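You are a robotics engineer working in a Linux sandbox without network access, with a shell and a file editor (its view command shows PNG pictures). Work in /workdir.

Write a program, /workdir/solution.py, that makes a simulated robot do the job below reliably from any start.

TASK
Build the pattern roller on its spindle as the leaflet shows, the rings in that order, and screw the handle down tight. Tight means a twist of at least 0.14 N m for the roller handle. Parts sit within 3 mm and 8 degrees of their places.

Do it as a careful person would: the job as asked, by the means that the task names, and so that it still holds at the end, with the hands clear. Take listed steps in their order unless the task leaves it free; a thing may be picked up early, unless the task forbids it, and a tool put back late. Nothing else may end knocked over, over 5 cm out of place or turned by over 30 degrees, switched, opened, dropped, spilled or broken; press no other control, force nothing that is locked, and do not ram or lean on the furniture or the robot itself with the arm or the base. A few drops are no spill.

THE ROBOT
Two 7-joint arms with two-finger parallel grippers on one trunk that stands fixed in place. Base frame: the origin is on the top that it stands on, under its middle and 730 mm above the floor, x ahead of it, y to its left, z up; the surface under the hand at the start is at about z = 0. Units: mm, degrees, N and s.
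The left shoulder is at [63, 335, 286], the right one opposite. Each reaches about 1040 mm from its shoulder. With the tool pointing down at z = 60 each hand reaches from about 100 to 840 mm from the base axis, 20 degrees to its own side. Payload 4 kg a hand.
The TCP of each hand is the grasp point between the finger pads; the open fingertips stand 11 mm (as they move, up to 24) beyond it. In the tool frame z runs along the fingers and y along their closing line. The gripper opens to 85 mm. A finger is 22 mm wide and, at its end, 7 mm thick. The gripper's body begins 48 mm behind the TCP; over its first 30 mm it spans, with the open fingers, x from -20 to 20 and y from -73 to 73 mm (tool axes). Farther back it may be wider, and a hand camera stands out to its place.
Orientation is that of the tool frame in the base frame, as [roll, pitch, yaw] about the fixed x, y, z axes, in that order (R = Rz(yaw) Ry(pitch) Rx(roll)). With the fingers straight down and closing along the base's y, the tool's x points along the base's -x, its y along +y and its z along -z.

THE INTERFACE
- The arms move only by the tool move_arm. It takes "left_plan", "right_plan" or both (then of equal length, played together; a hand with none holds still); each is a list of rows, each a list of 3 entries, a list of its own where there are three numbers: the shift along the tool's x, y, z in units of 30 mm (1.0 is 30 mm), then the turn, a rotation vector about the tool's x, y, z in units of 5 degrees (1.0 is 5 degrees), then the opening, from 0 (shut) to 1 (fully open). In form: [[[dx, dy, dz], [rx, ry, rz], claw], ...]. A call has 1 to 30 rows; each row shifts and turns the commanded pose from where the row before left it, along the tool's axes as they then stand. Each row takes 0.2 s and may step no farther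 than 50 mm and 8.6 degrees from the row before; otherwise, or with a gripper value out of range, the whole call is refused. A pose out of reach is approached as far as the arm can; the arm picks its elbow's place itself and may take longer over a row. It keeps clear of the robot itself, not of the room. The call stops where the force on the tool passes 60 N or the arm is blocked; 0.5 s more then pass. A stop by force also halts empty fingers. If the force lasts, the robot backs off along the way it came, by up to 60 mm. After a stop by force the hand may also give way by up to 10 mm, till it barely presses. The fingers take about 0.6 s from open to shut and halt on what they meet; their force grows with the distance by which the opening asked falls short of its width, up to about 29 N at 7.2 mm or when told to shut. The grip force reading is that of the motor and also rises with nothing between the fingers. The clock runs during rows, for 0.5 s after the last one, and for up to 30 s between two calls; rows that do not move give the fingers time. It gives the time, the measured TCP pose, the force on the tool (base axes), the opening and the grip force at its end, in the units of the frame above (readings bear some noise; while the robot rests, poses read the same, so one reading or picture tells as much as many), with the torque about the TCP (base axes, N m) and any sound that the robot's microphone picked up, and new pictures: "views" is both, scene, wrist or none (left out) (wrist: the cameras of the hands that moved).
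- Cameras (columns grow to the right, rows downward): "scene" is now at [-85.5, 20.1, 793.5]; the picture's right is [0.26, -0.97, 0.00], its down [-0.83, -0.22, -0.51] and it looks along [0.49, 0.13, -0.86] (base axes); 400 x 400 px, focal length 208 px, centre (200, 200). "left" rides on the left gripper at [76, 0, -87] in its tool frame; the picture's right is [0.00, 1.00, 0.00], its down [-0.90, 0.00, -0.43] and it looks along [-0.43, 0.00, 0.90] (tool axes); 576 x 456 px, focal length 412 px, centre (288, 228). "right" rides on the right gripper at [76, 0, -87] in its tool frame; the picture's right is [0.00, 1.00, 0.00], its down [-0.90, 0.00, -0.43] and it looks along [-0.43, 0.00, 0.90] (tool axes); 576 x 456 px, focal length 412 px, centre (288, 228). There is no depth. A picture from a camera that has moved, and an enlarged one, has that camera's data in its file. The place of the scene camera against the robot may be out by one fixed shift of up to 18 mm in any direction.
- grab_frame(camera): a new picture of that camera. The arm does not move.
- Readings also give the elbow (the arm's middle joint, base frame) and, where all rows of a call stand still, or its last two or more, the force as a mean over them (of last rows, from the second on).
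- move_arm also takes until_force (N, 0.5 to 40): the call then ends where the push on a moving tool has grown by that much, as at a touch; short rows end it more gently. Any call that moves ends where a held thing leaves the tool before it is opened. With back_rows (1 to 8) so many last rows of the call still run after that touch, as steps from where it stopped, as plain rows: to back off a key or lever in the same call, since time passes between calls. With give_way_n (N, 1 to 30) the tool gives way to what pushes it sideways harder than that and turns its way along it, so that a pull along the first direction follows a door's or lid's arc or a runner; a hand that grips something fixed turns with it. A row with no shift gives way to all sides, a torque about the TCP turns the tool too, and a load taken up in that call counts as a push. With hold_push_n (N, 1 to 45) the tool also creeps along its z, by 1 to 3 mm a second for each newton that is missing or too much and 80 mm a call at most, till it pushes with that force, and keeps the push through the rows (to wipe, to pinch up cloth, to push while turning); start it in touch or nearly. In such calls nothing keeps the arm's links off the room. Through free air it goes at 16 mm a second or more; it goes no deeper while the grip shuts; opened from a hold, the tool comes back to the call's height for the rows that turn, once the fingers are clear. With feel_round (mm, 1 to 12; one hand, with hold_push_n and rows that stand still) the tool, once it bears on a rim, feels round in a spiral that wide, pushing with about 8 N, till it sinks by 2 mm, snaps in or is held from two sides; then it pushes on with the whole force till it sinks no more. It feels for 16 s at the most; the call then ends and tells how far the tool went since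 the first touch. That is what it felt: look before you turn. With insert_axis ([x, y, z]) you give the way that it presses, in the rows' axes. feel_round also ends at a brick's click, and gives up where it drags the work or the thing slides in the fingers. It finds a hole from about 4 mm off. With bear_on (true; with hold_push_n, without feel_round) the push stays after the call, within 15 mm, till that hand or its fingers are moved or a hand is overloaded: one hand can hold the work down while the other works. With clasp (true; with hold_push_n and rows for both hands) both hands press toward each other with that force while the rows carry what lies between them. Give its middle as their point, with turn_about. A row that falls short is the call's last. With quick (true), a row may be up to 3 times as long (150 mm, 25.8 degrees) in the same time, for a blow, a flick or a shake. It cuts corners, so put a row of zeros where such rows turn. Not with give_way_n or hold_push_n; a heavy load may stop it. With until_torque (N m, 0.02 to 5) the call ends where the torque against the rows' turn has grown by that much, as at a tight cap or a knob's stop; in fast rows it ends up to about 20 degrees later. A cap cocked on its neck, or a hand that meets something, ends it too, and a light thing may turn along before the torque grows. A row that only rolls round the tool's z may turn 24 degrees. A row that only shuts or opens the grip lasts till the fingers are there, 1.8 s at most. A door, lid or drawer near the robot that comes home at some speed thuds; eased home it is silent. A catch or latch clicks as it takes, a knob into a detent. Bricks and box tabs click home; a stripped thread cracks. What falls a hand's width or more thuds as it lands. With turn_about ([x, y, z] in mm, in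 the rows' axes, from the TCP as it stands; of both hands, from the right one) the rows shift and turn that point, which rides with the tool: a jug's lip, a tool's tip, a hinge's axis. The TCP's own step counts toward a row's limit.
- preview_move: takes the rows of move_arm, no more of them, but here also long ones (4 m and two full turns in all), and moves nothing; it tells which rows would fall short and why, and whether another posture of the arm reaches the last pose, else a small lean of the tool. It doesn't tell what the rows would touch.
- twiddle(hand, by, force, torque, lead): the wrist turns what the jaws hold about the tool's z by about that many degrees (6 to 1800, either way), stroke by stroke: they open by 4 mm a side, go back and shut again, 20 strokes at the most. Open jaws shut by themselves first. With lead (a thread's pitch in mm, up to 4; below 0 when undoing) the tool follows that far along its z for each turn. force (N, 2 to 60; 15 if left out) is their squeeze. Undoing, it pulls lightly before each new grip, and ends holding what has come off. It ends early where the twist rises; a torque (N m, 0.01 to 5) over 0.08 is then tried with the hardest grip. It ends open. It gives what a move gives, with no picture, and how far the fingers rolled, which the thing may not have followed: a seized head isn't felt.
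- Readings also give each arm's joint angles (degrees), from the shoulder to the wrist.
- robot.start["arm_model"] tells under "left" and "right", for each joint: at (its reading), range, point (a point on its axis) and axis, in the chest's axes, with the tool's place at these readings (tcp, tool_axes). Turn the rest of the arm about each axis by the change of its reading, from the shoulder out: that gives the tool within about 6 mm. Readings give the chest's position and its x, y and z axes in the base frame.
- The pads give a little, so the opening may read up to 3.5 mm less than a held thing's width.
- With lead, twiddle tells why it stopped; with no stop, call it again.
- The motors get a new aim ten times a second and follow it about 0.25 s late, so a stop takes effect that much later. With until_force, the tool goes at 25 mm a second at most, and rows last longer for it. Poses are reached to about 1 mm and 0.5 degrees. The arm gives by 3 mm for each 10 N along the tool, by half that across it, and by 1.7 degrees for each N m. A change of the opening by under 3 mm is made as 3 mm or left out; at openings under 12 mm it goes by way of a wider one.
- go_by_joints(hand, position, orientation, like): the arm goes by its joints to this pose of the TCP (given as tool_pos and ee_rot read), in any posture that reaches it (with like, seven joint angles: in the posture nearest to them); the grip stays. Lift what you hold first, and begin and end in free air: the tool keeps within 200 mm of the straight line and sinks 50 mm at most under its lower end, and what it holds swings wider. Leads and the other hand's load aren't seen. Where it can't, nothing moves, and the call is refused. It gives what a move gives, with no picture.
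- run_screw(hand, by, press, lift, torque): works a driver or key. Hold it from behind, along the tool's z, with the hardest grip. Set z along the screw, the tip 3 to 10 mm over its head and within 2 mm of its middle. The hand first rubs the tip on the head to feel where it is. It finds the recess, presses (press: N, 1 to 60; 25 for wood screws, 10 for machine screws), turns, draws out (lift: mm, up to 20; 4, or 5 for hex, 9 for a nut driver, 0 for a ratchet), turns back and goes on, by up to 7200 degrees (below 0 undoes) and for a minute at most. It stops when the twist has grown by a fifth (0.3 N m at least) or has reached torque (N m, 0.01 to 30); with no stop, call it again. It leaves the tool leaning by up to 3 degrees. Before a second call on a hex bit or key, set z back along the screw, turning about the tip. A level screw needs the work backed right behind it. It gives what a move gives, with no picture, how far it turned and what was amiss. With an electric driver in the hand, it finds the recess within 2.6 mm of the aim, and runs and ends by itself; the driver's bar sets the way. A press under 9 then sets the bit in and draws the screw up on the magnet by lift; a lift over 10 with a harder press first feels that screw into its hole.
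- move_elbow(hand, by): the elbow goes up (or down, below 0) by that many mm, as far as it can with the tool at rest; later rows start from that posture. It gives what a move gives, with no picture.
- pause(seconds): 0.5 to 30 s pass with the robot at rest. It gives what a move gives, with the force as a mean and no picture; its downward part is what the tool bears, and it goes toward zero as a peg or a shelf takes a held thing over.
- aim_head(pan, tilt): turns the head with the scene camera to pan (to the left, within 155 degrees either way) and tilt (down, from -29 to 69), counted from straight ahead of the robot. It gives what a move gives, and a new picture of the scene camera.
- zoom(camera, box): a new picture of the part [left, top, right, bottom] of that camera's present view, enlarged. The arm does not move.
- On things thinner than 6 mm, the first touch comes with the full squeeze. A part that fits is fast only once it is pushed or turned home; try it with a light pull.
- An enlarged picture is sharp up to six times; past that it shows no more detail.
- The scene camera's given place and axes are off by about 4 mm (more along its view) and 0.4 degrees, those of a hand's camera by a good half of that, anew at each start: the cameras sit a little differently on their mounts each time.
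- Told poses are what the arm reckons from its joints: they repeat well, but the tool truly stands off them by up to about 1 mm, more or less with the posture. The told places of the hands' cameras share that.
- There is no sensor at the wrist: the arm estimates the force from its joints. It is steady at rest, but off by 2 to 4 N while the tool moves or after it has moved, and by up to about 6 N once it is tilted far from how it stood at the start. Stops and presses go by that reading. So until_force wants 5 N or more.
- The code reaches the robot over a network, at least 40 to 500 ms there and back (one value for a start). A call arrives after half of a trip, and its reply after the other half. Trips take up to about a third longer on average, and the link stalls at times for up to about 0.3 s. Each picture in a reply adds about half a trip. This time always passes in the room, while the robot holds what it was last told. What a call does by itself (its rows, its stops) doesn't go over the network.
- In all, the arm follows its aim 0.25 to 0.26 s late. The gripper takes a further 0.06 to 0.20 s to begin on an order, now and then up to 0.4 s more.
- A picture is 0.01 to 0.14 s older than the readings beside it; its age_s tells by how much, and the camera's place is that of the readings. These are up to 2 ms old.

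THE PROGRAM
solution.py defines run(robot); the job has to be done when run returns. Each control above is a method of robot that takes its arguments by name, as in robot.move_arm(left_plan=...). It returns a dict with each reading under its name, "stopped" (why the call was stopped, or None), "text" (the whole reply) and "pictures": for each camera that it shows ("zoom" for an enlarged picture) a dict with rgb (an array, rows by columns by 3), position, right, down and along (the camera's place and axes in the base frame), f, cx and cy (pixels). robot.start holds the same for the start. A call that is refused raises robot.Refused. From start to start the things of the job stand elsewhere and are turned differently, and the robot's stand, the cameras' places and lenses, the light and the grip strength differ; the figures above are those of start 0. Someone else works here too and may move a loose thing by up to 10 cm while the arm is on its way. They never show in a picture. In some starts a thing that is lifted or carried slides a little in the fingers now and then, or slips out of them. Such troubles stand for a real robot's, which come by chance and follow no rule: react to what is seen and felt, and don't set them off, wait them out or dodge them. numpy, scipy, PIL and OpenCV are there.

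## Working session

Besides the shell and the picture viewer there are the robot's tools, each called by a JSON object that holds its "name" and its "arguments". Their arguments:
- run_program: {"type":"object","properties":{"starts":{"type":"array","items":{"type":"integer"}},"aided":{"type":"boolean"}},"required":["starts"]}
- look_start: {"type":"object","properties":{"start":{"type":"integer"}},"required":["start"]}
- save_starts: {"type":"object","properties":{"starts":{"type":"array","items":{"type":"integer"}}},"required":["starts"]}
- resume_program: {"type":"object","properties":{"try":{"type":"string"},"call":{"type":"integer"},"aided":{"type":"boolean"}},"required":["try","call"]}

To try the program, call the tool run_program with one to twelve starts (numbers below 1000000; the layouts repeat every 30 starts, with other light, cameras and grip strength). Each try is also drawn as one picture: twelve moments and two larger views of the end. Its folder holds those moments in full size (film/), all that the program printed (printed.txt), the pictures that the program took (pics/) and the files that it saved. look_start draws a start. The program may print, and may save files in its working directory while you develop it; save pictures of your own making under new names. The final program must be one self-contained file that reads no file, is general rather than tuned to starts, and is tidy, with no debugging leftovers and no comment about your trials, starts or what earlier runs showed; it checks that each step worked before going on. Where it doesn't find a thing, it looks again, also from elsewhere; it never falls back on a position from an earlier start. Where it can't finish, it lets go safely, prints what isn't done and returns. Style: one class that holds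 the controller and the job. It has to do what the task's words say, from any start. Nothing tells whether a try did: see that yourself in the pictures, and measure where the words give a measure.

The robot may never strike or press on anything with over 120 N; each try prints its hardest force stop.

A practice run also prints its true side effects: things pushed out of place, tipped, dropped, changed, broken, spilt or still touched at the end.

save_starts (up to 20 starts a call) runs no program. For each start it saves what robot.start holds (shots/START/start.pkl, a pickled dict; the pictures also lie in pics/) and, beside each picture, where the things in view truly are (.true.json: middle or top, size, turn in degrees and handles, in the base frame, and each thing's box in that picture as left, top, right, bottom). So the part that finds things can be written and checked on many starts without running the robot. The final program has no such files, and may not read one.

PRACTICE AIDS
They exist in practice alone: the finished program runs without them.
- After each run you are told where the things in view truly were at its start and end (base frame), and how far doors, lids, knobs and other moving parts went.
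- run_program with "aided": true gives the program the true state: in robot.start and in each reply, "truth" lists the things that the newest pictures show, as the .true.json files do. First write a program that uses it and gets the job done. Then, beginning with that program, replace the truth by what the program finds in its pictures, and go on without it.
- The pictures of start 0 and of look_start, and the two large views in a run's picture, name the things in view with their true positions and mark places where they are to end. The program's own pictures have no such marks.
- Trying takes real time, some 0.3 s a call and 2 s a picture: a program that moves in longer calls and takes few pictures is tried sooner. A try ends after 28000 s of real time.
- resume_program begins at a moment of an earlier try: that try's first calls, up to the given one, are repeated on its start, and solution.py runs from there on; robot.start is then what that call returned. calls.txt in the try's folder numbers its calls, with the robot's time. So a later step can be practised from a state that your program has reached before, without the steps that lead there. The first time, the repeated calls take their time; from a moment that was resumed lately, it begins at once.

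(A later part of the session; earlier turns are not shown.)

```bash
cd /workdir && cat src/a_head.py
```

```text
"""Builds the pattern roller on its spindle and screws the handle down.

The hand cameras find the board and the parts by colour, and edge models fitted to enlarged pictures
give their poses. Each part is gripped where the hand has room, measured again between the fingers
and threaded onto the spindle under a force guard. The handle goes from one hand to the other, hole
downward, and is turned till the wrist feels it tight.

Units are mm, degrees and N. A pose is a 4 x 4 matrix; a part's own z is its axis.
"""
from collections import namedtuple
from functools import lru_cache, partial
from itertools import product
from types import SimpleNamespace

import cv2
import numpy as np
from scipy import ndimage
from scipy.spatial.transform import Rotation

# Colour limits are logarithms of red/green, blue/green and brightness, relative to the board's wood.
Kind = namedtuple("Kind", "name width height colours")
BLUE = Kind("blue guide ring", 58, 10, (((-3, 0.33, -1.5), (-0.33, 3, 3)),))
GREEN = Kind("green guide ring", 52, 10, (((-3, -3, -1.5), (-0.3, 0.05, 3)),))
LEAF = Kind("leaf pattern ring", 46, 15, (((0.32, -0.4, -1.5), (3, 0.15, 3)),))
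WAVE = Kind("wave pattern ring", 46, 15, (((0.1, 0.42, -1.5), (3, 3, 3)),))
DAISY = Kind("daisy pattern ring", 46, 15, (((-0.2, 0.06, -0.3), (0.03, 0.25, 3)),
                                            ((-0.25, 0.06, 0.3), (0.03, 0.4, 3))))
COLLAR = Kind("brass collar", 34, 10, (((-0.25, -3, -1.5), (0.32, -0.42, 3)),
                                       ((-0.25, -3, 0.25), (0.0, -0.04, 3))))
HANDLE = Kind("roller handle", 24, 68, (((0.06, -0.32, -1.5), (0.32, 0.2, -0.1)),
                                        ((0.09, -0.05, -0.1), (0.32, 0.2, 0.15))))
RINGS = (BLUE, GREEN, LEAF, WAVE, DAISY)
KINDS = (*RINGS, COLLAR, HANDLE)
LEAFLET_ORDER = (BLUE, LEAF, DAISY, WAVE, LEAF, DAISY, WAVE, BLUE, COLLAR)

BOARD, BLOCK, LEAFLET = (280, 440, 12), (80, 80, 67), (135, 420, 265)
FLANGE_TOP, BAR_TOP, TIP = 91, 198, 225
THREAD_START = 217  # the height of the handle's foot where it meets the thread
TIGHT = 0.38        # N m: well over the 0.14 asked for, well under what would turn the board

SIDE = {"left": 1, "right": -1}
OTHER = {"left": "right", "right": "left"}
DOWN = np.diag([-1.0, 1.0, -1.0])
TRUNK = ((0, 0, 50, 900), (60, 330, 62, 350), (60, -330, 62, 350))     # the robot's posts: x, y, radius, top
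SHOULDER = (60, 330, 285.8)     # the left one
LINKS = (420.8, 314.4, 309.5)   # from shoulder to elbow, to wrist, to TCP
CRUISE = 310        # the TCP's height on the way, clear of the spindle and the leaflet
SQUEEZE = 12        # how far under a part's width the jaws are told to close
HANDOVER = (400, 0, 360)
# Places to look from, as x, y, z and yaw of the left hand; the right hand's are mirrored.
LOOKOUTS = ((250, 230, 520, 0), (420, 170, 480, 180), (300, 250, 480, 90), (400, 200, 480, 20), (230, 130, 480, 180))

CELL = 2.0          # the floor plan's cell; parts are drawn into it as seen at PLAN_HEIGHT
PLAN_HEIGHT = 22
GRID = np.stack(np.meshgrid(np.arange(0, 720, CELL), np.arange(-520, 620, CELL), indexing="ij"), axis=-1)
X, Y, Z = np.eye(3)


# ---------------------------------------------------------------- poses

def unit(v):
    return v / np.linalg.norm(v, axis=-1, keepdims=True)


def turn(axis, degrees):
    return Rotation.from_rotvec(np.radians(degrees) * np.asarray(axis, float)).as_matrix()


def pose(p=(0, 0, 0), R=np.eye(3)):
    T = np.eye(4)
    T[:3, :3], T[:3, 3] = R, p
    return T


def carry(T, points):
    return np.asarray(points, float) @ T[:3, :3].T + T[:3, 3]


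def nudge(T, step):
    """T moved by step[:3] and turned by the rotation vector step[3:] (radians), in its own axes."""
    return T @ pose(step[:3], Rotation.from_rotvec(step[3:]).as_matrix())


def offset(A, B):
    """The step that nudges pose A to pose B."""
    D = np.linalg.inv(A) @ B
    return np.r_[D[:3, 3], Rotation.from_matrix(D[:3, :3]).as_rotvec()]


def at_height(T, z):
    return pose((T[0, 3], T[1, 3], z), T[:3, :3])


def heading(T):
    """Degrees from the base's x to the pose's, seen from above."""
    return np.degrees(np.arctan2(T[1, 0], T[0, 0]))


def lean(direction):
    """Degrees between a direction's line and the vertical."""
    return np.degrees(np.arccos(min(abs(direction[2]), 1)))


# ---------------------------------------------------------------- the robot's build

def posture(hand, T):
    """Joint angles that reach T with the elbow up."""
    side, (upper, lower, last) = -SIDE[hand], LINKS
    wrist = carry(T, -last * Z) - np.multiply(SHOULDER, (1, -side, 1))
    swing, reach = np.degrees(np.arctan2(wrist[1], wrist[0])), np.clip(np.linalg.norm(wrist), 110, 735)
    elbow = 180 - np.degrees(np.arccos((upper ** 2 + lower ** 2 - reach ** 2) / (2 * upper * lower)))
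    shoulder = np.degrees(np.arctan2(np.hypot(*wrist[:2]), wrist[2])
                          - np.arccos((upper ** 2 + reach ** 2 - lower ** 2) / (2 * upper * reach)))
    forearm = turn(Z, swing) @ turn(Y, shoulder + elbow)
    twist, bend, roll = Rotation.from_matrix(forearm.T @ T[:3, :3]).as_euler("ZYZ", degrees=True)
    return np.array([side * swing, shoulder, 0, elbow, -side * twist, bend, -side * roll % 360 - 180])


def tool_pose(hand, joints):
    """The tool's pose at these joint angles."""
    side = -SIDE[hand]
    angles = joints * (side, 1, -side, 1, -side, 1, -side)
    T = pose(np.multiply(SHOULDER, (1, -side, 1)))
    for twist, bend, length in zip(angles[::2], angles[1::2], LINKS):
        T = T @ pose(R=turn(Z, twist) @ turn(Y, bend)) @ pose(length * Z)
    return T @ pose(R=turn(Z, angles[6] + 180))


def reachable(hand, T):
    joints = posture(hand, T)
    return joints[3] > 15 and np.all(abs(joints) < (170, 120, 170, 143, 150, 113, 165))


def with_wrist(hand, T, angle):
    """T rolled about the tool's z so that the last joint stands at this angle."""
    return T @ pose(R=turn(Z, SIDE[hand] * (angle - posture(hand, T)[6])))


def upright(hand, p, yaw, limit=160):
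    """The tool pointing down at p, as near to this yaw as the wrist allows."""
    T = pose(p, turn(Z, yaw) @ DOWN)
    return with_wrist(hand, T, np.clip(posture(hand, T)[6], -limit, limit))


def fingertip(gap):
    """How far the fingertips stand beyond the TCP at this opening."""
    return np.sqrt(57.15 ** 2 - (gap / 2 - 6) ** 2) - 33


@lru_cache
def hand_surface(gap):
    """Points on the outside of the hand, in the tool's axes."""
    def block(*spans):
        return np.array(list(product(*(np.linspace(a, b, int((b - a) / step) + 2) for a, b, step in spans))))

    tip, half = fingertip(gap), gap / 2
    finger = np.array([(11, half + 7, tip), (11, half + 13, tip - 7), (11, half + 16, tip - 25),
                       (19, half + 27, tip - 38), (20, half + 32, tip - 50), (20, 69, -80), (30, 45, -100)])
    outside = np.column_stack([np.interp(np.arange(0, 6.1, 1 / 3), range(7), column) for column in finger.T])
    inside = np.array([(w, min(half, y), z) for w, y, z in outside])
    points = [np.vstack([outside, inside, (outside + inside) / 2]) * (x, y, 1) for x in (-1, 0, 1) for y in (-1, 1)]
    points += [circle(38 + 7 * (z < -240), z, 20)[0] for z in range(-95, -330, -20)]
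    points += [block((-20, 20, 5), (-25, 25, 5), (-49, -48, 9)), block((-20, 20, 40), (-25, 25, 5), (-90, -55, 8)),
               block((-55, -31, 12), (-25, 25, 9), (-121, -83, 13)), block((40, 96, 12), (-15, 15, 9), (-115, -83, 16)),
               block((40, 78, 20), (-48, 48, 12), (-166, -141, 25))]
    return np.vstack(points)


def box_distance(points, size):
    """Distance of points from a box that stands on the origin."""
    beyond = abs(points - size[2] / 2 * Z) - np.divide(size, 2)
    return np.linalg.norm(np.maximum(beyond, 0), axis=1) + np.minimum(beyond.max(axis=1), 0)


def post_distance(points, posts):
    """Distance of points from the nearest of some upright cylinders (x, y, radius, top)."""
    posts = np.array(posts, float)
    aside = np.linalg.norm(points[:, None, :2] - posts[:, :2], axis=2) - posts[:, 2]
    return np.maximum(aside, points[:, 2:] - posts[:, 3]).min(axis=1)


# ---------------------------------------------------------------- pictures

def make_view(picture):
    axes = np.column_stack([picture[k] for k in ("right", "down", "along")])
    told = pose(picture["position"], Rotation.from_matrix(axes).as_matrix())
    log = np.log(cv2.GaussianBlur(picture["rgb"].astype(np.float32), (0, 0), 0.9) + 8)
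    tone = np.dstack([log[..., 0] - log[..., 1], log[..., 2] - log[..., 1], log.mean(axis=2)])
    return SimpleNamespace(told=told, cam=told, f=picture["f"], tone=tone, size=np.array(tone.shape[1::-1]),
                           centre=np.array([picture["cx"], picture["cy"]]) - 0.5)


def project(view, points):
    q = carry(np.linalg.inv(view.cam), points)
    return view.centre + view.f * q[..., :2] / np.maximum(q[..., 2:], 1)


def along_sight(view, point, z):
    """The point at height z that the camera sees in line with the given one."""
    eye = view.cam[:3, 3]
    return eye + (point - eye) * (z - eye[2]) / (point[2] - eye[2])


def sample(image, pixels, unseen=None):
    pixels = np.asarray(pixels, np.float32)
    border = {"borderMode": cv2.BORDER_REPLICATE} if unseen is None else {"borderValue": unseen}
    return cv2.remap(image.astype(np.float32, copy=False), pixels[..., 0], pixels[..., 1], cv2.INTER_LINEAR, **border)


def outline(view, points):
    """Mask of the pixels that the convex hull of the points covers."""
    mask = np.zeros(view.tone.shape[:2], np.uint8)
    cv2.fillConvexPoly(mask, cv2.convexHull(np.clip(project(view, points), -1e4, 1e4).round().astype(np.int32)), 1)
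    return mask > 0


def coloured(view, kind):
    tone = view.tone - view.wood
    return np.any([np.all((tone > low) & (tone < high), axis=-1) for low, high in kind.colours], axis=0)


# ---------------------------------------------------------------- edge models
# A model takes the camera's place in its own axes and gives points and directions of the edges in sight.

def circle(radius, z, count):
    a = (np.arange(count) + 0.5) * 2 * np.pi / count
    out = np.column_stack([np.cos(a), np.sin(a), 0 * a])
    return radius * out + z * Z, np.cross(Z, out)


def line(a, b, count):
    a, b = np.array(a, float), np.array(b, float)
    return a + np.linspace(0.08, 0.92, count)[:, None] * (b - a), np.tile(unit(b - a), (count, 1))


def rectangle(depth, width, z, count):
    ends = [(x * depth / 2, y * width / 2, z) for x, y in ((1, 1), (-1, 1), (-1, -1), (1, -1))]
    return join(*(line(ends[i - 1], ends[i], count) for i in range(4)))


def join(*edges):
    return tuple(np.vstack(part) for part in zip(*edges))


def keep(edge, wanted):
    return edge[0][wanted], edge[1][wanted]


def unhidden(edge, eye, radius, top):
    """The part of a level edge that a post on the z axis does not hide."""
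    start = edge[0][:, :2]
    run = (eye[:2] - start) * (top - edge[0][:, 2:]) / (eye[2] - edge[0][:, 2:])
    nearest = np.clip(-np.sum(start * run, axis=1) / np.sum(run * run, axis=1), 0, 1)
    return keep(edge, np.linalg.norm(start + nearest[:, None] * run, axis=1) > radius)


def corners(size):
    return np.array(list(product((-0.5, 0.5), (-0.5, 0.5), (0, 1)))) * size


@lru_cache
def part_hull(kind):
    if kind is HANDLE:
        return corners((kind.width, kind.width, kind.height)) - kind.height / 2 * Z
    return np.vstack([circle(kind.width / 2, z * kind.height / 2, 24)[0] for z in (-1, 1)])


def ring_edges(kind, eye):
    face = np.copysign(kind.height / 2 - 0.3, eye[2])
    foot = circle(kind.width / 2 - 0.1, -face, 60)
    facing = np.sum(unit(foot[0] * (1, 1, 0)) * unit(eye - foot[0]), axis=1) > 0.05
    hole = [circle(4.4, face, 20)] if kind is COLLAR else []
    return join(circle(kind.width / 2 - 0.1, face, 90), keep(foot, facing), *hole)


def handle_edges(eye, rounding=2.0):
    half = part_hull(HANDLE).max(axis=0) - rounding - 0.25      # a dark thing shows a little smaller than it is
    found = []
    for axis, signs in product(range(3), product((-1, 1), repeat=2)):
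        along, corner = np.eye(3)[axis], np.insert(signs, axis, 0)
        sight = eye - corner * half
        for side in (-1, 1):
            out = unit(side * unit(np.cross(along, sight)) + rounding * sight / (sight @ sight))
            if np.all(np.delete(out * corner, axis) > 0):
                middle = corner * half + rounding * out
                found.append(line(middle - half * along, middle + half * along, int(half[axis]) + 4))
    return join(*found)


def part_edges(kind):
    return handle_edges if kind is HANDLE else partial(ring_edges, kind)


def spindle_edges(level, eye):
    front = unit(eye * (1, 1, 0))
    flank, chamfer = 3.9 * np.cross(Z, front), circle(3.9, TIP - 1.1, 24)
    edges = [circle(3.04, TIP, 24), keep(chamfer, chamfer[0] @ front < 0)]
    edges += [line(side * flank + max(level, BAR_TOP) * Z, side * flank + (TIP - 1) * Z, 8) for side in (-1, 1)]
    if level < BAR_TOP:
        edges.append(unhidden(rectangle(13.6, 13.6, BAR_TOP + 0.3, 8), eye, 4.5, TIP))
        edges += [line((x, y, level), (x, y, BAR_TOP), 1 + (BAR_TOP - level) // 14)
                  for x, y in product((-6.8, 6.8), repeat=2) if max(eye[0] * x, eye[1] * y) > 49]
    if level == FLANGE_TOP:
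        edges.append(unhidden(circle(16.9, FLANGE_TOP - 1, 48), eye, 9.5, BAR_TOP))
        edges.append(unhidden(rectangle(79.6, 79.6, BLOCK[2], 10), eye, 14, TIP))
    return edges


def stack_edges(stack, eye):
    """The spindle with these parts on it: the rim of the top ring, and what shows of bar and stud."""
    tops = FLANGE_TOP + np.cumsum([kind.height for kind in stack], dtype=int)
    rims = [circle(kind.width / 2 - 0.1, top - 0.3, 60) for kind, top in zip(stack, tops) if kind in RINGS]
    return join(*rims[-1:], *([] if HANDLE in stack else spindle_edges(max(tops, default=FLANGE_TOP), eye)))


def edge_profiles(view, T, edges, reach):
    """Colour contrast across a model's edges, up to `reach` mm to either side of them."""
    eye = carry(np.linalg.inv(T), view.cam[:3, 3])
    points, along = edges(eye)
    normals = unit(np.cross(along, points - eye))
    at = project(view, carry(T, points))
    tangent = unit(project(view, carry(T, points + along)) - at + 1e-9)
    across = project(view, carry(T, points + normals)) - at
    across -= tangent * np.sum(across * tangent, axis=1, keepdims=True)
    scale = np.clip(np.median(np.linalg.norm(across, axis=1)), 0.3, 30)
    steps = np.arange(-int(reach * scale) - 3, int(reach * scale) + 4) / scale
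    pixels = at[:, None] + steps[:, None] * across[:, None]
    tones = sum(sample(view.tone, pixels + shift * tangent[:, None]) for shift in (-2, 0, 2)) / 3
    contrast = np.linalg.norm((tones[:, 2:] - tones[:, :-2]) * (2, 1.5, 1), axis=2)
    seen = np.all((at > 2) & (at < view.size - 3), axis=1)
    return points, normals, steps[1:-1], contrast * seen[:, None]


def find_edges(view, T, edges, reach):
    """For each point of a model: how far off along its normal the picture's edge is, and how clear."""
    points, normals, steps, contrast = edge_profiles(view, T, edges, reach)
    inner = contrast[:, 1:-1]
    clear = inner / (inner + 0.12) * ((inner >= contrast[:, :-2]) & (inner > contrast[:, 2:]))
    best = np.argmax(clear * np.exp(-0.5 * (steps[1:-1] / (0.7 * reach)) ** 2), axis=1)
    rows = np.arange(len(best))
    a, b, c = (contrast[rows, best + i] for i in range(3))
    shift = np.clip((a - c) / np.minimum(2 * (a - 2 * b + c), -1e-6), -0.5, 0.5)
    return points, normals, steps[best + 1] + shift * (steps[1] - steps[0]), clear[rows, best]


def fit(views, edges, guess, spread, axes=np.eye(3), reach=4.0, finest=0.6, mount=None):
    """Fit a model to pictures; gives its pose, a score from 0 to 1 and the camera's mount.

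    `spread` says how unsure the guess is along and about `axes`. If `mount`, the camera's offset from
    its told place, is given, that is refined as well.
    """
    T, into = guess, np.kron(np.eye(2), axes.T @ guess[:3, :3])
    units = np.repeat((1, np.pi / 180), 3)
    trust = np.zeros((12, 12))
    trust[:6, :6] = into.T @ np.diag((units * spread) ** -2.0) @ into
    trust[6:, 6:] = np.diag((units * (3, 3, 4, 0.25, 0.25, 0.25)) ** -2.0)
    for width in (*np.geomspace(reach, finest, 9), finest, finest):
        info, marks = trust.copy(), []
        pull = -trust @ np.r_[offset(guess, T), np.zeros(6) if mount is None else mount]
        for view in views:
            if mount is not None:
                view.cam = nudge(view.told, mount)
            points, normals, miss, clear = find_edges(view, T, edges, width)
            J = np.hstack([normals, np.cross(points, normals), np.zeros((len(points), 6))])
            if mount is not None:
                seen = np.linalg.inv(view.cam) @ T
                towards = normals @ seen[:3, :3].T
                J[:, 6:] = -np.hstack([towards, np.cross(carry(seen, points), towards)])
            weight = (2 * clear / width) ** 2 / (1 + (miss / (0.4 * width)) ** 2)
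            info, pull = info + J.T @ (J * weight[:, None]), pull + J.T @ (miss * weight)
            marks.append(np.mean(clear * np.exp(-0.5 * (miss / (0.6 * finest)) ** 2)))
        step = np.linalg.solve(info, pull)
        T, mount = nudge(T, step[:6]), None if mount is None else mount + step[6:]
    return T, np.mean(marks), mount


def best_fit(views, edges, guesses, spread, **options):
    return max((fit(views, edges, guess, spread, **options)[:2] for guess in guesses), key=lambda found: found[1])


def colour_match(view, kind, T):
    """The share of the part's outline that has the kind's colour."""
    inside = outline(view, carry(T, part_hull(kind)))
    return coloured(view, kind)[inside].mean() if inside.any() else 0.0


def square_up(view, kind, T):
    """T turned about the ring's axis so that its x and y run along the sides of the square hole."""
    face = np.copysign(kind.height / 2 - 0.5, carry(np.linalg.inv(T), view.cam[:3, 3])[2])
    angles, marks = np.arange(-45, 45, 0.5), []
    for angle in angles:
        contrast = edge_profiles(view, T @ pose(R=turn(Z, angle)), lambda eye: rectangle(16, 16, face, 14), 1.2)[3]
        marks.append((contrast / (contrast + 0.2)).reshape(4, 14, -1).mean(axis=1).max(axis=1).mean())
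    return T @ pose(R=turn(Z, angles[ndimage.gaussian_filter1d(marks, 3, mode="wrap").argmax()]))


def floor_under(points, board):
    """Height of the table, the board or the block under each point."""
    aside = abs(carry(np.linalg.inv(board), points)[:, :2])
    return np.max([np.all(aside < np.divide(size[:2], 2) - 3, axis=1) * size[2] for size in (BOARD, BLOCK)], axis=0)


def likely_poses(views, kind, spot, turns, floors, count):
    """The few poses near a spot of the floor plan, resting on these floors, whose edges best suit the pictures."""
    shifts = np.array(list(product(range(-20, 21, 2), range(-20, 21, 2), [0])))
    maps, found = [], []
    for view in views:
        scale = view.f / view.cam[2, 3]
        slope = np.linalg.norm(np.multiply(np.gradient(view.tone, axis=(0, 1)), (4, 3, 2)), axis=(0, 3))
        widened = ndimage.maximum_filter(slope / (slope + 0.12), int(1.5 * scale) + 1)
        maps.append(ndimage.gaussian_filter(widened, scale))
    for R, floor in product(turns, floors):
        T = pose(along_sight(views[0], np.r_[spot, PLAN_HEIGHT], floor - (part_hull(kind) @ R[2]).min()), R)
        marks = 0
        for view, image in zip(views, maps):
            points = carry(T, part_edges(kind)(carry(np.linalg.inv(T), view.cam[:3, 3]))[0])
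            marks += sample(image, project(view, points + shifts[:, None]), 0).mean(axis=1)
        found.append((marks.max(), pose(shifts[marks.argmax()]) @ T))
    return [T for _, T in sorted(found, key=lambda entry: -entry[0])[:count]]


def locate(views, kind, spot, board):
    """Pose of a loose part that the first view shows near this spot of the floor plan, or None.

    The part is taken to lie flat unless a leaning pose suits the two views clearly better.
    """
    edges = part_edges(kind)
    if kind is HANDLE:
        flat = [turn(Z, swing) @ turn(Y, 90) for swing in range(0, 180, 5)]
        leaning = [R @ turn(axis, dip) for R in flat[::2] for axis in (Y, Z) for dip in (-18, 18)]
        flat += [turn(Z, swing) for swing in range(0, 90, 10)]
    else:
        flat = [np.eye(3)]
        leaning = [turn(Z, swing) @ turn(Y, dip) for dip in (20, 35, 60, 90) for swing in range(0, 360, 30)]
    for floors in ((0, BOARD[2]), (30, BLOCK[2])):
        guesses = [T for turns in (flat, leaning) for T in likely_poses(views, kind, spot, turns, floors, 10)]
        T, _ = best_fit(views, edges, guesses, (8, 8, 8, 10, 10, 10))
        tipped = [pose(T[:3, 3], turn(X, a) @ turn(Y, b) @ T[:3, :3]) for a, b in product(range(-12, 13, 6), repeat=2)]
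        T, score = best_fit(views, edges, tipped, (8, 8, 8, 10, 10, 10), reach=1.5)
        lying = likely_poses(views, kind, spot, flat, floor_under([T[:3, 3]], board), 4)
        (first, a), (second, b) = (best_fit([view], edges, lying, (8, 8, 0.5, 0.1, 0.1, 10)) for view in views)
        if (a + b) / 2 > score - 0.09 and np.linalg.norm(first[:3, 3] - second[:3, 3]) < 2.5:
            T, score = pose((first[:3, 3] + second[:3, 3]) / 2, first[:3, :3]), max(score, (a + b) / 2)
        distinct = kind in (COLLAR, HANDLE) and score > 0.55
        if distinct or (score > 0.43 and max(colour_match(view, kind, T) for view in views) > 0.35):
            return settle(views[0], kind, T, board)
    return None


def settle(view, kind, T, board):
    """The pose put at rest on what is nearly under it."""
    rim = carry(T, part_hull(kind))
    gap = (rim[:, 2] - floor_under(rim, board)).min()
    return pose(along_sight(view, T[:3, 3], T[2, 3] - gap), T[:3, :3]) if abs(gap) < 3 else T


def shows_hole(view, T):
    """Whether the end of the handle that faces the camera has the dark threaded hole."""
    face = np.copysign(HANDLE.height / 2, carry(np.linalg.inv(T), view.cam[:3, 3])[2])
    middle, rim = (np.median(sample(view.tone[..., 2], project(view, carry(T, circle(radius, face, 32)[0]))[None]))
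                   for radius in (2.5, 8.5))
    return middle < rim - 0.25


# ---------------------------------------------------------------- the floor plan

def from_above(view, image, z, unseen=0):
    """An image that is aligned with the view, laid out on the floor plan at height z."""
    return sample(image, project(view, np.insert(GRID, 2, z, axis=2)), unseen)


def disc(radius):
    return cv2.getStructuringElement(cv2.MORPH_ELLIPSE, (2 * int(radius / CELL) + 1,) * 2)


def best_match(plan, template, angles):
    """Score and pose of the place and heading at which a template suits a floor plan best."""
    size, shape = int(np.hypot(*template.shape)) // 2 * 2 + 1, np.array(template.shape[::-1])
    found = []
    for angle in angles:
        M = cv2.getRotationMatrix2D((shape - 1) / 2, angle, 1)
        M[:, 2] += (size - shape) / 2
        match = cv2.filter2D(plan, -1, cv2.warpAffine(template, M, (size, size)), borderType=cv2.BORDER_CONSTANT)
        peak = np.unravel_index(match.argmax(), match.shape)
        found.append((match[peak], pose((*GRID[peak], 0), turn(Z, angle))))
    return max(found, key=lambda entry: entry[0])


def find_board(views):
    """Pose of the board, a rectangle that is yellower than the table, or None."""
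    wood = np.zeros(GRID.shape[:2], np.float32)
    for view in views:
        blue = from_above(view, view.tone[..., 1], BOARD[2], np.nan)
        seen = np.isfinite(blue) & (GRID[..., 0] < 560) & (abs(GRID[..., 1]) < 480)
        wood[seen] += np.clip((np.percentile(blue[seen], 80) - 0.17 - blue[seen]) / 0.08, -1, 1)
    inside = np.ones((int(BOARD[0] / CELL), int(BOARD[1] / CELL)), np.float32)
    template = np.pad(inside, 8, constant_values=-1) / inside.size
    score, board = best_match(np.clip(wood, -1, 1), template, range(-88, 91, 4))
    if score < 0.5:
        return None
    return fit(views, lambda eye: rectangle(*BOARD, 30), board, (10, 10, 0.01, 0.01, 0.01, 5), reach=12, finest=3)[0]


def find_leaflet(views, board):
    """Pose of the leaflet's foot, a long bright edge behind the board, or None."""
    rise = np.zeros(GRID.shape[:2], np.float32)
    for view in views:
        light = from_above(view, view.tone[..., 2], 0, np.nan)
        rise[3:-3] = np.fmax(rise[3:-3], np.minimum(light[6:] - light[:-6], 0.4))
    behind = GRID[..., 0] - board[0, 3] - BOARD[0] / 2
    foot = np.ones((5, int(LEAFLET[1] / CELL)), np.float32)
    score, leaflet = best_match(rise * ((behind > 8) & (behind < 160)), foot / foot.size, range(-15, 16))
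    return leaflet if score > 0.15 else None


def part_plan(view, kind):
    """Floor plan of where the view shows the kind's colour."""
    mask = coloured(view, kind)
    if kind is DAISY:
        light = np.uint8(np.clip(view.tone[..., 2] * 40, 0, 255))
        mask &= light > cv2.resize(cv2.medianBlur(light[::4, ::4], 41), tuple(view.size)) + 5.0
    return from_above(view, mask, PLAN_HEIGHT) > 0.5


def find_blobs(plan, kind):
    """The patches in a floor plan that may be parts of this kind: fill, spot and heading of each."""
    mask = cv2.morphologyEx(np.uint8(plan), cv2.MORPH_OPEN, disc(3)).astype(np.float32)
    radius = 30 if kind is HANDLE else kind.width / 2
    area = kind.width * kind.height if kind is HANDLE else 0.87 * np.pi * radius ** 2
    found = []
    for _ in range(6):
        fill = cv2.filter2D(mask, -1, disc(radius).astype(np.float32)) * CELL ** 2 / area
        peak = np.unravel_index(fill.argmax(), fill.shape)
        if fill[peak] < 0.25:
            break
        patch = (np.linalg.norm(GRID - GRID[peak], axis=2) < 1.5 * radius) & (mask > 0)
        long = np.linalg.eigh(np.cov(GRID[patch].T))[1][:, 1]
        found.append(SimpleNamespace(fill=fill[peak], spot=GRID[patch].mean(axis=0),
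                                     heading=np.degrees(np.arctan2(long[1], long[0]))))
        mask[patch] = 0
    return found


def grasp_options(kind, T):
    """Ways to grip a part, the plainest first: cost, tool pose, the part's width there and the opening."""
    if kind is HANDLE:
        turns = Rotation.create_group("O").as_matrix().round()
        shifts = (0, 8, -8, 16, -16, 24, -24)
    else:
        turns = [turn(Z, swing) @ turn(X, flip) for swing in range(0, 360, 10) for flip in (0, 180)]
        shifts = (0, 5, -5)
    options = []
    for R, tilt in product(turns, range(-60, 61, 10)):
        tool = T @ pose(R=R @ turn(Y, tilt))
        if tool[2, 2] > -0.75:
            continue
        length, width, depth = np.ptp(part_hull(kind) @ R, axis=0).round()
        full = min(depth, 24)
        for shift, held, room in product(shifts, (full + 2, full - 1.5, full - 3, full - 4.5, full / 2), (14, 8)):
            if abs(shift) < length / 2 - 6:
                cost = (0.12 * abs(tilt) + 0.03 * lean(tool[:3, 2]) + 8 * abs(full - 1.5 - held) / full
                        + 0.15 * abs(shift) + 0.2 * (14 - room) + 8 * (abs(tilt) > 35) + 6 * (width > 60))
                reach = (held - depth / 2) * np.cos(np.radians(tilt)) - fingertip(width)
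                options.append((cost, tool @ pose((shift, 0, reach)), width, width + room))
    return sorted(options, key=lambda option: option[0])
```

```bash
cd /workdir && sed -n 1,370p src/b_job.py
```

```text
class RollerJob:
    """Moves the arms, keeps track of the scene and does the job step by step."""

    def __init__(self, robot):
        self.robot = robot
        self.readings = dict(robot.start)
        self.aim = {hand: self.tool(hand) for hand in SIDE}
        self.opening = {hand: 1.0 for hand in SIDE}
        self.lens = {hand: make_view(robot.start["pictures"][hand]) for hand in SIDE}
        for hand, lens in self.lens.items():
            lens.told = np.linalg.inv(self.tool(hand)) @ lens.told
        self.mount = {hand: np.zeros(6) for hand in SIDE}
        self.out = set(SIDE)        # the hands that are not parked
        self.held = {}              # by hand: kind, width and pose in the tool of what it holds
        self.wood, self.spindle = {}, {}
        self.board = self.leaflet = None
        self.plans = {kind: np.zeros(GRID.shape[:2], bool) for kind in KINDS}
        self.stack = []
        self.begun = False          # whether the part in turn has been in a hand
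        self.lost = False           # whether the spindle has gone from where it was measured
        self.refused = {hand: [] for hand in SIDE}      # places to which the arm found no way

    # ------------------------------------------------------------ the job

    def build(self):
        steps = [("finding the spindle", self.prepare)]
        steps += [(kind.name, partial(self.add_ring, kind)) for kind in LEAFLET_ORDER]
        steps += [("setting the handle on", self.add_handle), ("tightening the handle", self.tighten),
                  ("seeing the handle seated", self.check_handle)]
        for index, (name, step) in enumerate(steps):
            if not self.attempt(name, step):
                print("Not done:", ", ".join(name for name, _ in steps[index:]))
                break
        else:
            print("The roller is built and its handle is tight.")
        for hand in list(self.held):
            self.succeeds("letting go", partial(self.let_go, hand, 0))
        for hand in list(self.out):
            self.attempt("clearing the hands", partial(self.park, hand))

    def attempt(self, name, step, tries=7):
        """Run a step; when it fails, free the hands and run it again."""
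        for _ in range(tries):
            if not self.held and self.succeeds(name, step):
                return True
            for hand in (*self.out.difference(self.held), *reversed(self.held)):
                self.succeeds(f"freeing the {hand} hand", partial(self.free, hand))
            if self.lost and not self.held:
                self.succeeds("finding the board again", self.survey)
        return False

    def succeeds(self, name, step):
        try:
            step()
        except (RuntimeError, ValueError, self.robot.Refused) as trouble:
            print(f"{name}: {trouble}")
            return False
        return True

    def prepare(self):
        self.survey()
        for hand in SIDE:
            self.calibrate(hand)

    def add_ring(self, kind):
        """Thread a ring or the collar onto the spindle and see it seated."""
        caught = self.on_spindle(self.active, kind) if self.begun else None
        if not self.seated(kind, caught):
            hand = self.pick(kind) if caught is None else self.grasp(kind, caught)
            if self.held[hand].tilt > 35:
                self.set_down(hand)
                hand = self.pick(kind)
            self.thread(hand)
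            if not self.seated(kind, self.on_spindle(hand, kind)):
                raise RuntimeError("it is not seated on the stack")
        self.stack.append(kind)
        self.begun = False

    def add_handle(self):
        """Set the handle on the stud, hole downward, and start it on the thread."""
        if self.begun and self.on_spindle(self.active, HANDLE) is not None:
            return
        for _ in range(3):
            giver = self.pick(HANDLE)
            part = self.held[giver].pose
            if abs(part[0, 2]) > np.cos(np.radians(12)) and abs(part[0, 3]) < 7:
                break
            self.set_down(giver)
        else:
            raise RuntimeError("it cannot be gripped by its middle")
        hand = self.hand_over(giver)
        self.thread(hand)
        self.twist(hand, 200, hold_push_n=5)
        self.release(hand, 46)

    def tighten(self):
        """Run the handle down stroke by stroke and turn it tight."""
        hand = self.active
        stands = self.on_spindle(hand, HANDLE)
        if stands is None:
            self.add_handle()
            raise RuntimeError("it had come off the stud")
        centre = carry(self.spindle[hand], (stands[2, 3] + 28) * Z)
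        goal = min((pose(centre, turn(Z, heading(stands) + quarter) @ DOWN) for quarter in range(0, 360, 90)),
                   key=lambda T: abs(SIDE[hand] * posture(hand, T)[6] + 90))
        self.opening[hand] = 46 / 85
        self.travel(hand, pose(70 * Z) @ goal)
        self.guarded(hand, goal)
        idle = []
        for _ in range(16):
            idle.append(self.torque(hand))
            self.roll(hand, -90 * ((SIDE[hand] * self.wrist(hand) + 135) // 90))
            self.align(hand, pose(centre, turn(Z, heading(self.aim[hand]) + 180) @ DOWN))
            idle.append(self.torque(hand))
            self.grip(hand, HANDLE.width - SQUEEZE)
            if abs(self.gap(hand) - HANDLE.width) > 5:
                raise RuntimeError("the jaws did not close on the handle")
            tight = self.twist(hand, 180, until_torque=0.3) and self.pull_tight(hand, np.median(idle))
            self.grip(hand, 46)
            if tight:
                return
        raise RuntimeError("it turns without getting tight")

    def pull_tight(self, hand, idle):
        """Turn on in small steps; whether the wrist comes to bear the full twist in two of them."""
        borne = 0
        for _ in range(10):
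            self.roll(hand, 2, hold=2)
            borne += self.torque(hand) - idle > TIGHT
            if borne == 2:
                self.roll(hand, -4.5, hold=1)       # unwinds the wrist and takes up the spindle's play in its block
                return True
        return False

    def check_handle(self):
        if not self.seated(HANDLE, self.on_spindle(self.active, HANDLE)):
            raise RuntimeError("it does not sit on the collar")

    # ------------------------------------------------------------ seeing

    @property
    def level(self):
        return FLANGE_TOP + sum(kind.height for kind in self.stack)

    @property
    def active(self):
        return min(self.out or SIDE)

    def look(self, hand, at=None):
        """A picture from the hand's camera, enlarged on the given points if there are any."""
        lens = self.lens[hand]
        if at is None:
            picture = self.note(self.robot.grab_frame(camera=hand))["pictures"][hand]
        else:
            lens.cam = nudge(self.tool(hand) @ lens.told, self.mount[hand])
            pixels = project(lens, at)
            half = lens.size / 2 * np.clip(np.max(np.ptp(pixels, axis=0) / lens.size), 1 / 5, 1)
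            middle = np.clip((pixels.min(axis=0) + pixels.max(axis=0)) / 2, half, lens.size - half)
            box = np.r_[middle - half, middle + half].tolist()
            picture = self.note(self.robot.zoom(camera=hand, box=box))["pictures"]["zoom"]
        view = make_view(picture)
        view.cam, view.wood = nudge(view.told, self.mount[hand]), self.wood.get(hand)
        return view

    def look_at(self, hand, kind, T, margin):
        hull = part_hull(kind)
        return self.look(hand, carry(T, hull + margin * unit(hull)))

    def overview(self, lookout):
        """A picture from each hand at this lookout."""
        x, y, z, yaw = lookout
        for hand in sorted(SIDE, key=lambda hand: SIDE[hand] * self.tool(hand)[1, 3]):
            self.opening[hand] = 1.0
            self.travel(hand, upright(hand, (x, SIDE[hand] * y, z), SIDE[hand] * yaw), alone=False)
        return {hand: self.look(hand) for hand in SIDE}

    def survey(self):
        """Find the board and the leaflet, and draw the parts into the floor plans."""
        views = []
        for lookout in LOOKOUTS:
            views += self.overview(lookout).items()
            board = find_board([view for _, view in views])
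            if board is not None:
                break
        else:
            raise RuntimeError("the board is not in sight")
        if self.spindle and np.linalg.norm(board[:3, 3] - self.board[:3, 3]) > 4:
            self.spindle = {hand: board.copy() for hand in SIDE}
        self.board, self.leaflet, self.lost = board, find_leaflet([view for _, view in views], board), False
        for hand in SIDE:
            tones = [view.tone[outline(view, carry(board, 0.95 * corners(BOARD))) & (view.tone[..., 2] > 3.8)]
                     for owner, view in views if owner == hand]
            if not sum(map(len, tones)):
                raise RuntimeError(f"the {hand} camera does not show the board")
            self.wood[hand] = np.median(np.vstack(tones), axis=0)
        for hand, view in views:
            view.wood = self.wood[hand]
            self.draw(view)

    def draw(self, view):
        """Bring the floor plans up to date with what a whole picture shows."""
        fixed = [corners((88, 88, BLOCK[2] + 2)), corners((26, 26, TIP + 3)),
                 np.vstack([circle(33 if self.stack else 21, z, 16)[0] for z in (BLOCK[2], self.level + 2)])]
        fixed = [carry(self.board, points) for points in fixed]
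        fixed += [np.vstack([circle(radius + 4, z, 16)[0] for z in (0, 280)]) + (x, y, 0) for x, y, radius, _ in TRUNK]
        hidden = np.any([outline(view, points) for points in fixed], axis=0)
        if self.leaflet is not None:
            stand = [(x, y, z) for x, z in ((-3, 0), (140, 270), (200, 0)) for y in (-222, 222)]
            hidden |= outline(view, carry(self.leaflet, stand))
        hidden[int(0.62 * view.size[1]):] = True    # the fingers
        seen = (from_above(view, ~hidden, PLAN_HEIGHT) > 0.99) & (GRID[..., 0] < self.board[0, 3] + 340)
        for kind in KINDS:
            self.plans[kind][seen] = part_plan(view, kind)[seen]

    def forget(self, kind, spot):
        self.plans[kind][np.linalg.norm(GRID - spot, axis=2) < max(kind.width, kind.height) / 2 + 8] = False

    def calibrate(self, hand):
        """Measure the spindle and the camera's offset on the hand, from several sides."""
        def picture(p, yaw, back):
            self.travel(hand, upright(hand, p, yaw) @ pose((-back, 0, 0)))
            return self.look(hand, carry(self.board, np.vstack([corners((90, 90, 0)) + BLOCK[2] * Z,
                                                                corners((30, 30, 0)) + TIP * Z])))

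        def measure(view, near):
            guesses = [near @ pose((x, y, 0)) for x, y in product(range(-8, 9, 4), repeat=2)]
            T, score = best_fit([view], edges, guesses, (3, 3, 3, 0.5, 0.5, 3))
            if score < 0.35:
                raise RuntimeError("the spindle is not on its block")
            return T

        edges = partial(stack_edges, ())
        views = [picture(carry(self.board, CRUISE * Z), 180, 55)]
        rough = measure(views[0], self.board)
        views += [picture(along_sight(views[0], carry(rough, TIP * Z), TIP) + 25 * Z, yaw, 0) for yaw in (90, 180, 270)]
        # Each view sees the spindle at its true place less the camera's offset, which turns with the hand.
        x, y, *shift = np.linalg.lstsq(np.vstack([np.column_stack([X, Y, -view.told[:3, :3]]) for view in views]),
                                       np.concatenate([measure(view, rough)[:3, 3] for view in views]), rcond=None)[0]
        spindle, score, mount = fit(views, edges, pose((x, y, 0), rough[:3, :3]), (3, 3, 0.05, 0.5, 0.5, 3),
                                    mount=np.r_[shift, 0, 0, 0])
        if score < 0.45:
            raise RuntimeError("the pictures of the spindle do not agree")
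        self.spindle[hand], self.mount[hand] = spindle, mount

    def track_spindle(self, hand, *extra):
        """Measure the top of the spindle anew, with these parts taken to be on it besides the stack."""
        spindle = self.spindle[hand]
        spots = [corners((30, 30, 40)) + (TIP - 38) * Z, circle(34, max(self.level - 10, 150), 12)[0]]
        view = self.look(hand, carry(spindle, np.vstack(spots)))
        for span in ((0,), range(-12, 13, 4)):
            guesses = [spindle @ pose((x, y, 0)) for x, y in product(span, repeat=2)]
            found, score = best_fit([view], partial(stack_edges, (*self.stack, *extra)), guesses,
                                    (1.5, 1.5, 0.02, 0.02, 0.02, 1.5), reach=2.5)
            if score > 0.42:
                play = 1.5 if HANDLE in extra else 0        # then only a ring shows, and it has play on the bar
                if np.linalg.norm(found[:3, 3] - spindle[:3, 3]) > play:
                    self.spindle[hand] = found
                return
        self.lost = True
        raise RuntimeError("the spindle is not where it was")

    def viewpoint(self, spot):
        """The hand and tool pose from which to look at a spot of the floor plan."""
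        inward, options = self.board[:2, 3] - spot, []
        for hand in SIDE:
            T = upright(hand, (*spot, CRUISE), np.degrees(np.arctan2(inward[1], inward[0])), limit=120)
            reach = np.linalg.norm(spot - (60, 330 * SIDE[hand]))
            cost = abs(reach - 400) - 100 * (hand in self.out) + 500 * (reach < 200)
            options.append((not self.can_reach(hand, T), cost, hand, T))
        return min(options)[2:]

    def inspect(self, kind, spot):
        """Look at a loose part from two sides; gives its pose, or None if it is not there."""
        self.forget(kind, spot)
        hand, middle = self.viewpoint(spot)
        swing = 40 * SIDE[hand] * np.copysign(1, posture(hand, middle)[6] - self.wrist(hand))
        self.travel(hand, middle @ pose(R=turn(Z, -swing)))
        self.draw(self.look(hand))
        near = [blob.spot for blob in find_blobs(self.plans[kind], kind) if np.linalg.norm(blob.spot - spot) < 40]
        spot = near[0] if near else spot
        self.forget(kind, spot)
        region = np.vstack([circle(max(kind.width, kind.height) / 2 + 18, z, 8)[0] for z in (0, 45)]) + (*spot, 0)
        views = [self.look(hand, region)]
        self.roll(hand, 2 * swing, hold=1)
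        views.append(self.look(hand, region))
        return locate(views, kind, spot, self.board)

    def in_hand(self, hand):
        """Measure how the part sits between the fingers, and keep that."""
        held = self.holding(hand)
        view = self.look_at(hand, held.kind, self.tool(hand) @ held.pose, 9)
        tool = self.tool(hand)
        for slides, tilts in (((-3, 0, 3), (-6, 0, 6)), ((-12, -6, 0, 6, 12), (-30, -15, 0, 15, 30))):
            guesses = [tool @ pose(held.pose[:3, 3] + (x, 0, z), turn(Y, tilt) @ held.pose[:3, :3])
                       for x, z, tilt in product(slides, slides, tilts)]
            T, score = best_fit([view], part_edges(held.kind), guesses, (5, 1, 5, 0.5, 10, 0.5), axes=tool[:3, :3])
            if score > 0.44:
                if held.kind in RINGS:
                    T = square_up(view, held.kind, T)
                held.pose = np.linalg.inv(tool) @ T
                return held.pose
        raise RuntimeError("it cannot be made out between the fingers")

    def on_spindle(self, hand, kind):
        """Pose of the part in turn if it is on the spindle, else None."""
        over = upright(hand, carry(self.spindle[hand], (CRUISE + 40 * (kind is HANDLE)) * Z), 0)
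        self.travel(hand, with_wrist(hand, over, np.clip(self.wrist(hand), -150, 150)) @ pose((70, 0, 0)))
        if kind is HANDLE:
            self.track_spindle(hand, HANDLE)
        spindle, heights = self.spindle[hand], np.arange(self.level, TIP, 6) + kind.height / 2
        view = self.look(hand, np.vstack([carry(spindle, 1.25 * part_hull(kind) + z * Z) for z in heights[[0, -1]]]))
        turns = [turn(Z, swing) for swing in range(0, 90, 10)] if kind is HANDLE else [np.eye(3)]
        guesses = [spindle @ pose(z * Z, R) for z in heights for R in turns]
        T, score = best_fit([view], part_edges(kind), guesses, (0.3, 0.3, 3, 3, 3, 6))
        above = T[2, 3] - kind.height / 2 > self.level - 5
        return T if above and score + 0.2 * colour_match(view, kind, T) > 0.53 else None

    def seated(self, kind, T):
        return T is not None and abs(T[2, 3] - kind.height / 2 - self.level) < 3.5 and lean(T[:3, 2]) < 6

    # ------------------------------------------------------------ room for the hand

    def can_reach(self, hand, T):
        return reachable(hand, T) and all(np.linalg.norm(T[:3, 3] - place) > 20 for place in self.refused[hand])

    def clutter(self):
        """The loose parts of the floor plans as upright cylinders."""
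        posts = []
        for kind in KINDS:
            for blob in find_blobs(self.plans[kind], kind):
                along = turn(Z, blob.heading)[:2, 0]
                posts += ([(*(blob.spot + reach * along), 15, 38) for reach in (-22, 0, 22)] if kind is HANDLE
                          else [(*blob.spot, kind.width / 2 + 1, 32)])
        return posts

    def room(self, hand, T, gap, clutter=()):
        """How far the hand at T is from the surface under it, and from everything else."""
        points = carry(T, hand_surface(gap))
        local = carry(np.linalg.inv(self.board), points)
        x, y = carry(self.spindle[hand], TIP * Z)[:2]
        tops = FLANGE_TOP + np.cumsum([kind.height for kind in self.stack])
        posts = [(x, y, 4, TIP), (x, y, 10, BAR_TOP), (x, y, 17, FLANGE_TOP), *TRUNK, *clutter]
        distances = [box_distance(local, BLOCK), post_distance(points, posts)]
        for kind, top in zip(self.stack, tops):
            aside = np.hypot(points[:, 0] - x, points[:, 1] - y) - kind.width / 2
            distances.append(np.maximum(aside, abs(points[:, 2] - top + kind.height / 2) - kind.height / 2))
        if self.leaflet is not None:
            sheet = self.leaflet @ pose(R=turn(Y, np.degrees(np.arctan2(LEAFLET[0], LEAFLET[2])))) @ pose(100 * X)
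            distances.append(box_distance(carry(np.linalg.inv(sheet), points), (204, LEAFLET[1] + 20, 300)))
        return min(points[:, 2].min(), box_distance(local, BOARD).min()), np.min(distances)

    def plan_grasp(self, kind, T):
        """The best grip on a part. Where none has room, the fingers may come closer to other loose parts."""
        for closer in (0, 4, 10):
            plan = self.best_grip(kind, T, [(x, y, radius - closer, top) for x, y, radius, top in self.clutter()])
            if plan is not None:
                return plan
        raise RuntimeError("there is no room to grip it")

    def best_grip(self, kind, T, clutter):
        """The hand, tool pose, part width and opening of the plainest grip that has room, or None."""
        best = np.inf, None
        for cost, goal, width, gap in grasp_options(kind, T):
            if cost >= best[0]:
                break
            floor, room = self.room(self.active, goal, width, clutter)
            if floor < 1.2 or room < 1:
                continue
            way = [goal, goal @ pose(-35 * Z), goal @ pose(-70 * Z)]
            way += [pose(rise * Z) @ way[-1] for rise in (60, 120, CRUISE - way[-1][2, 3])]
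```

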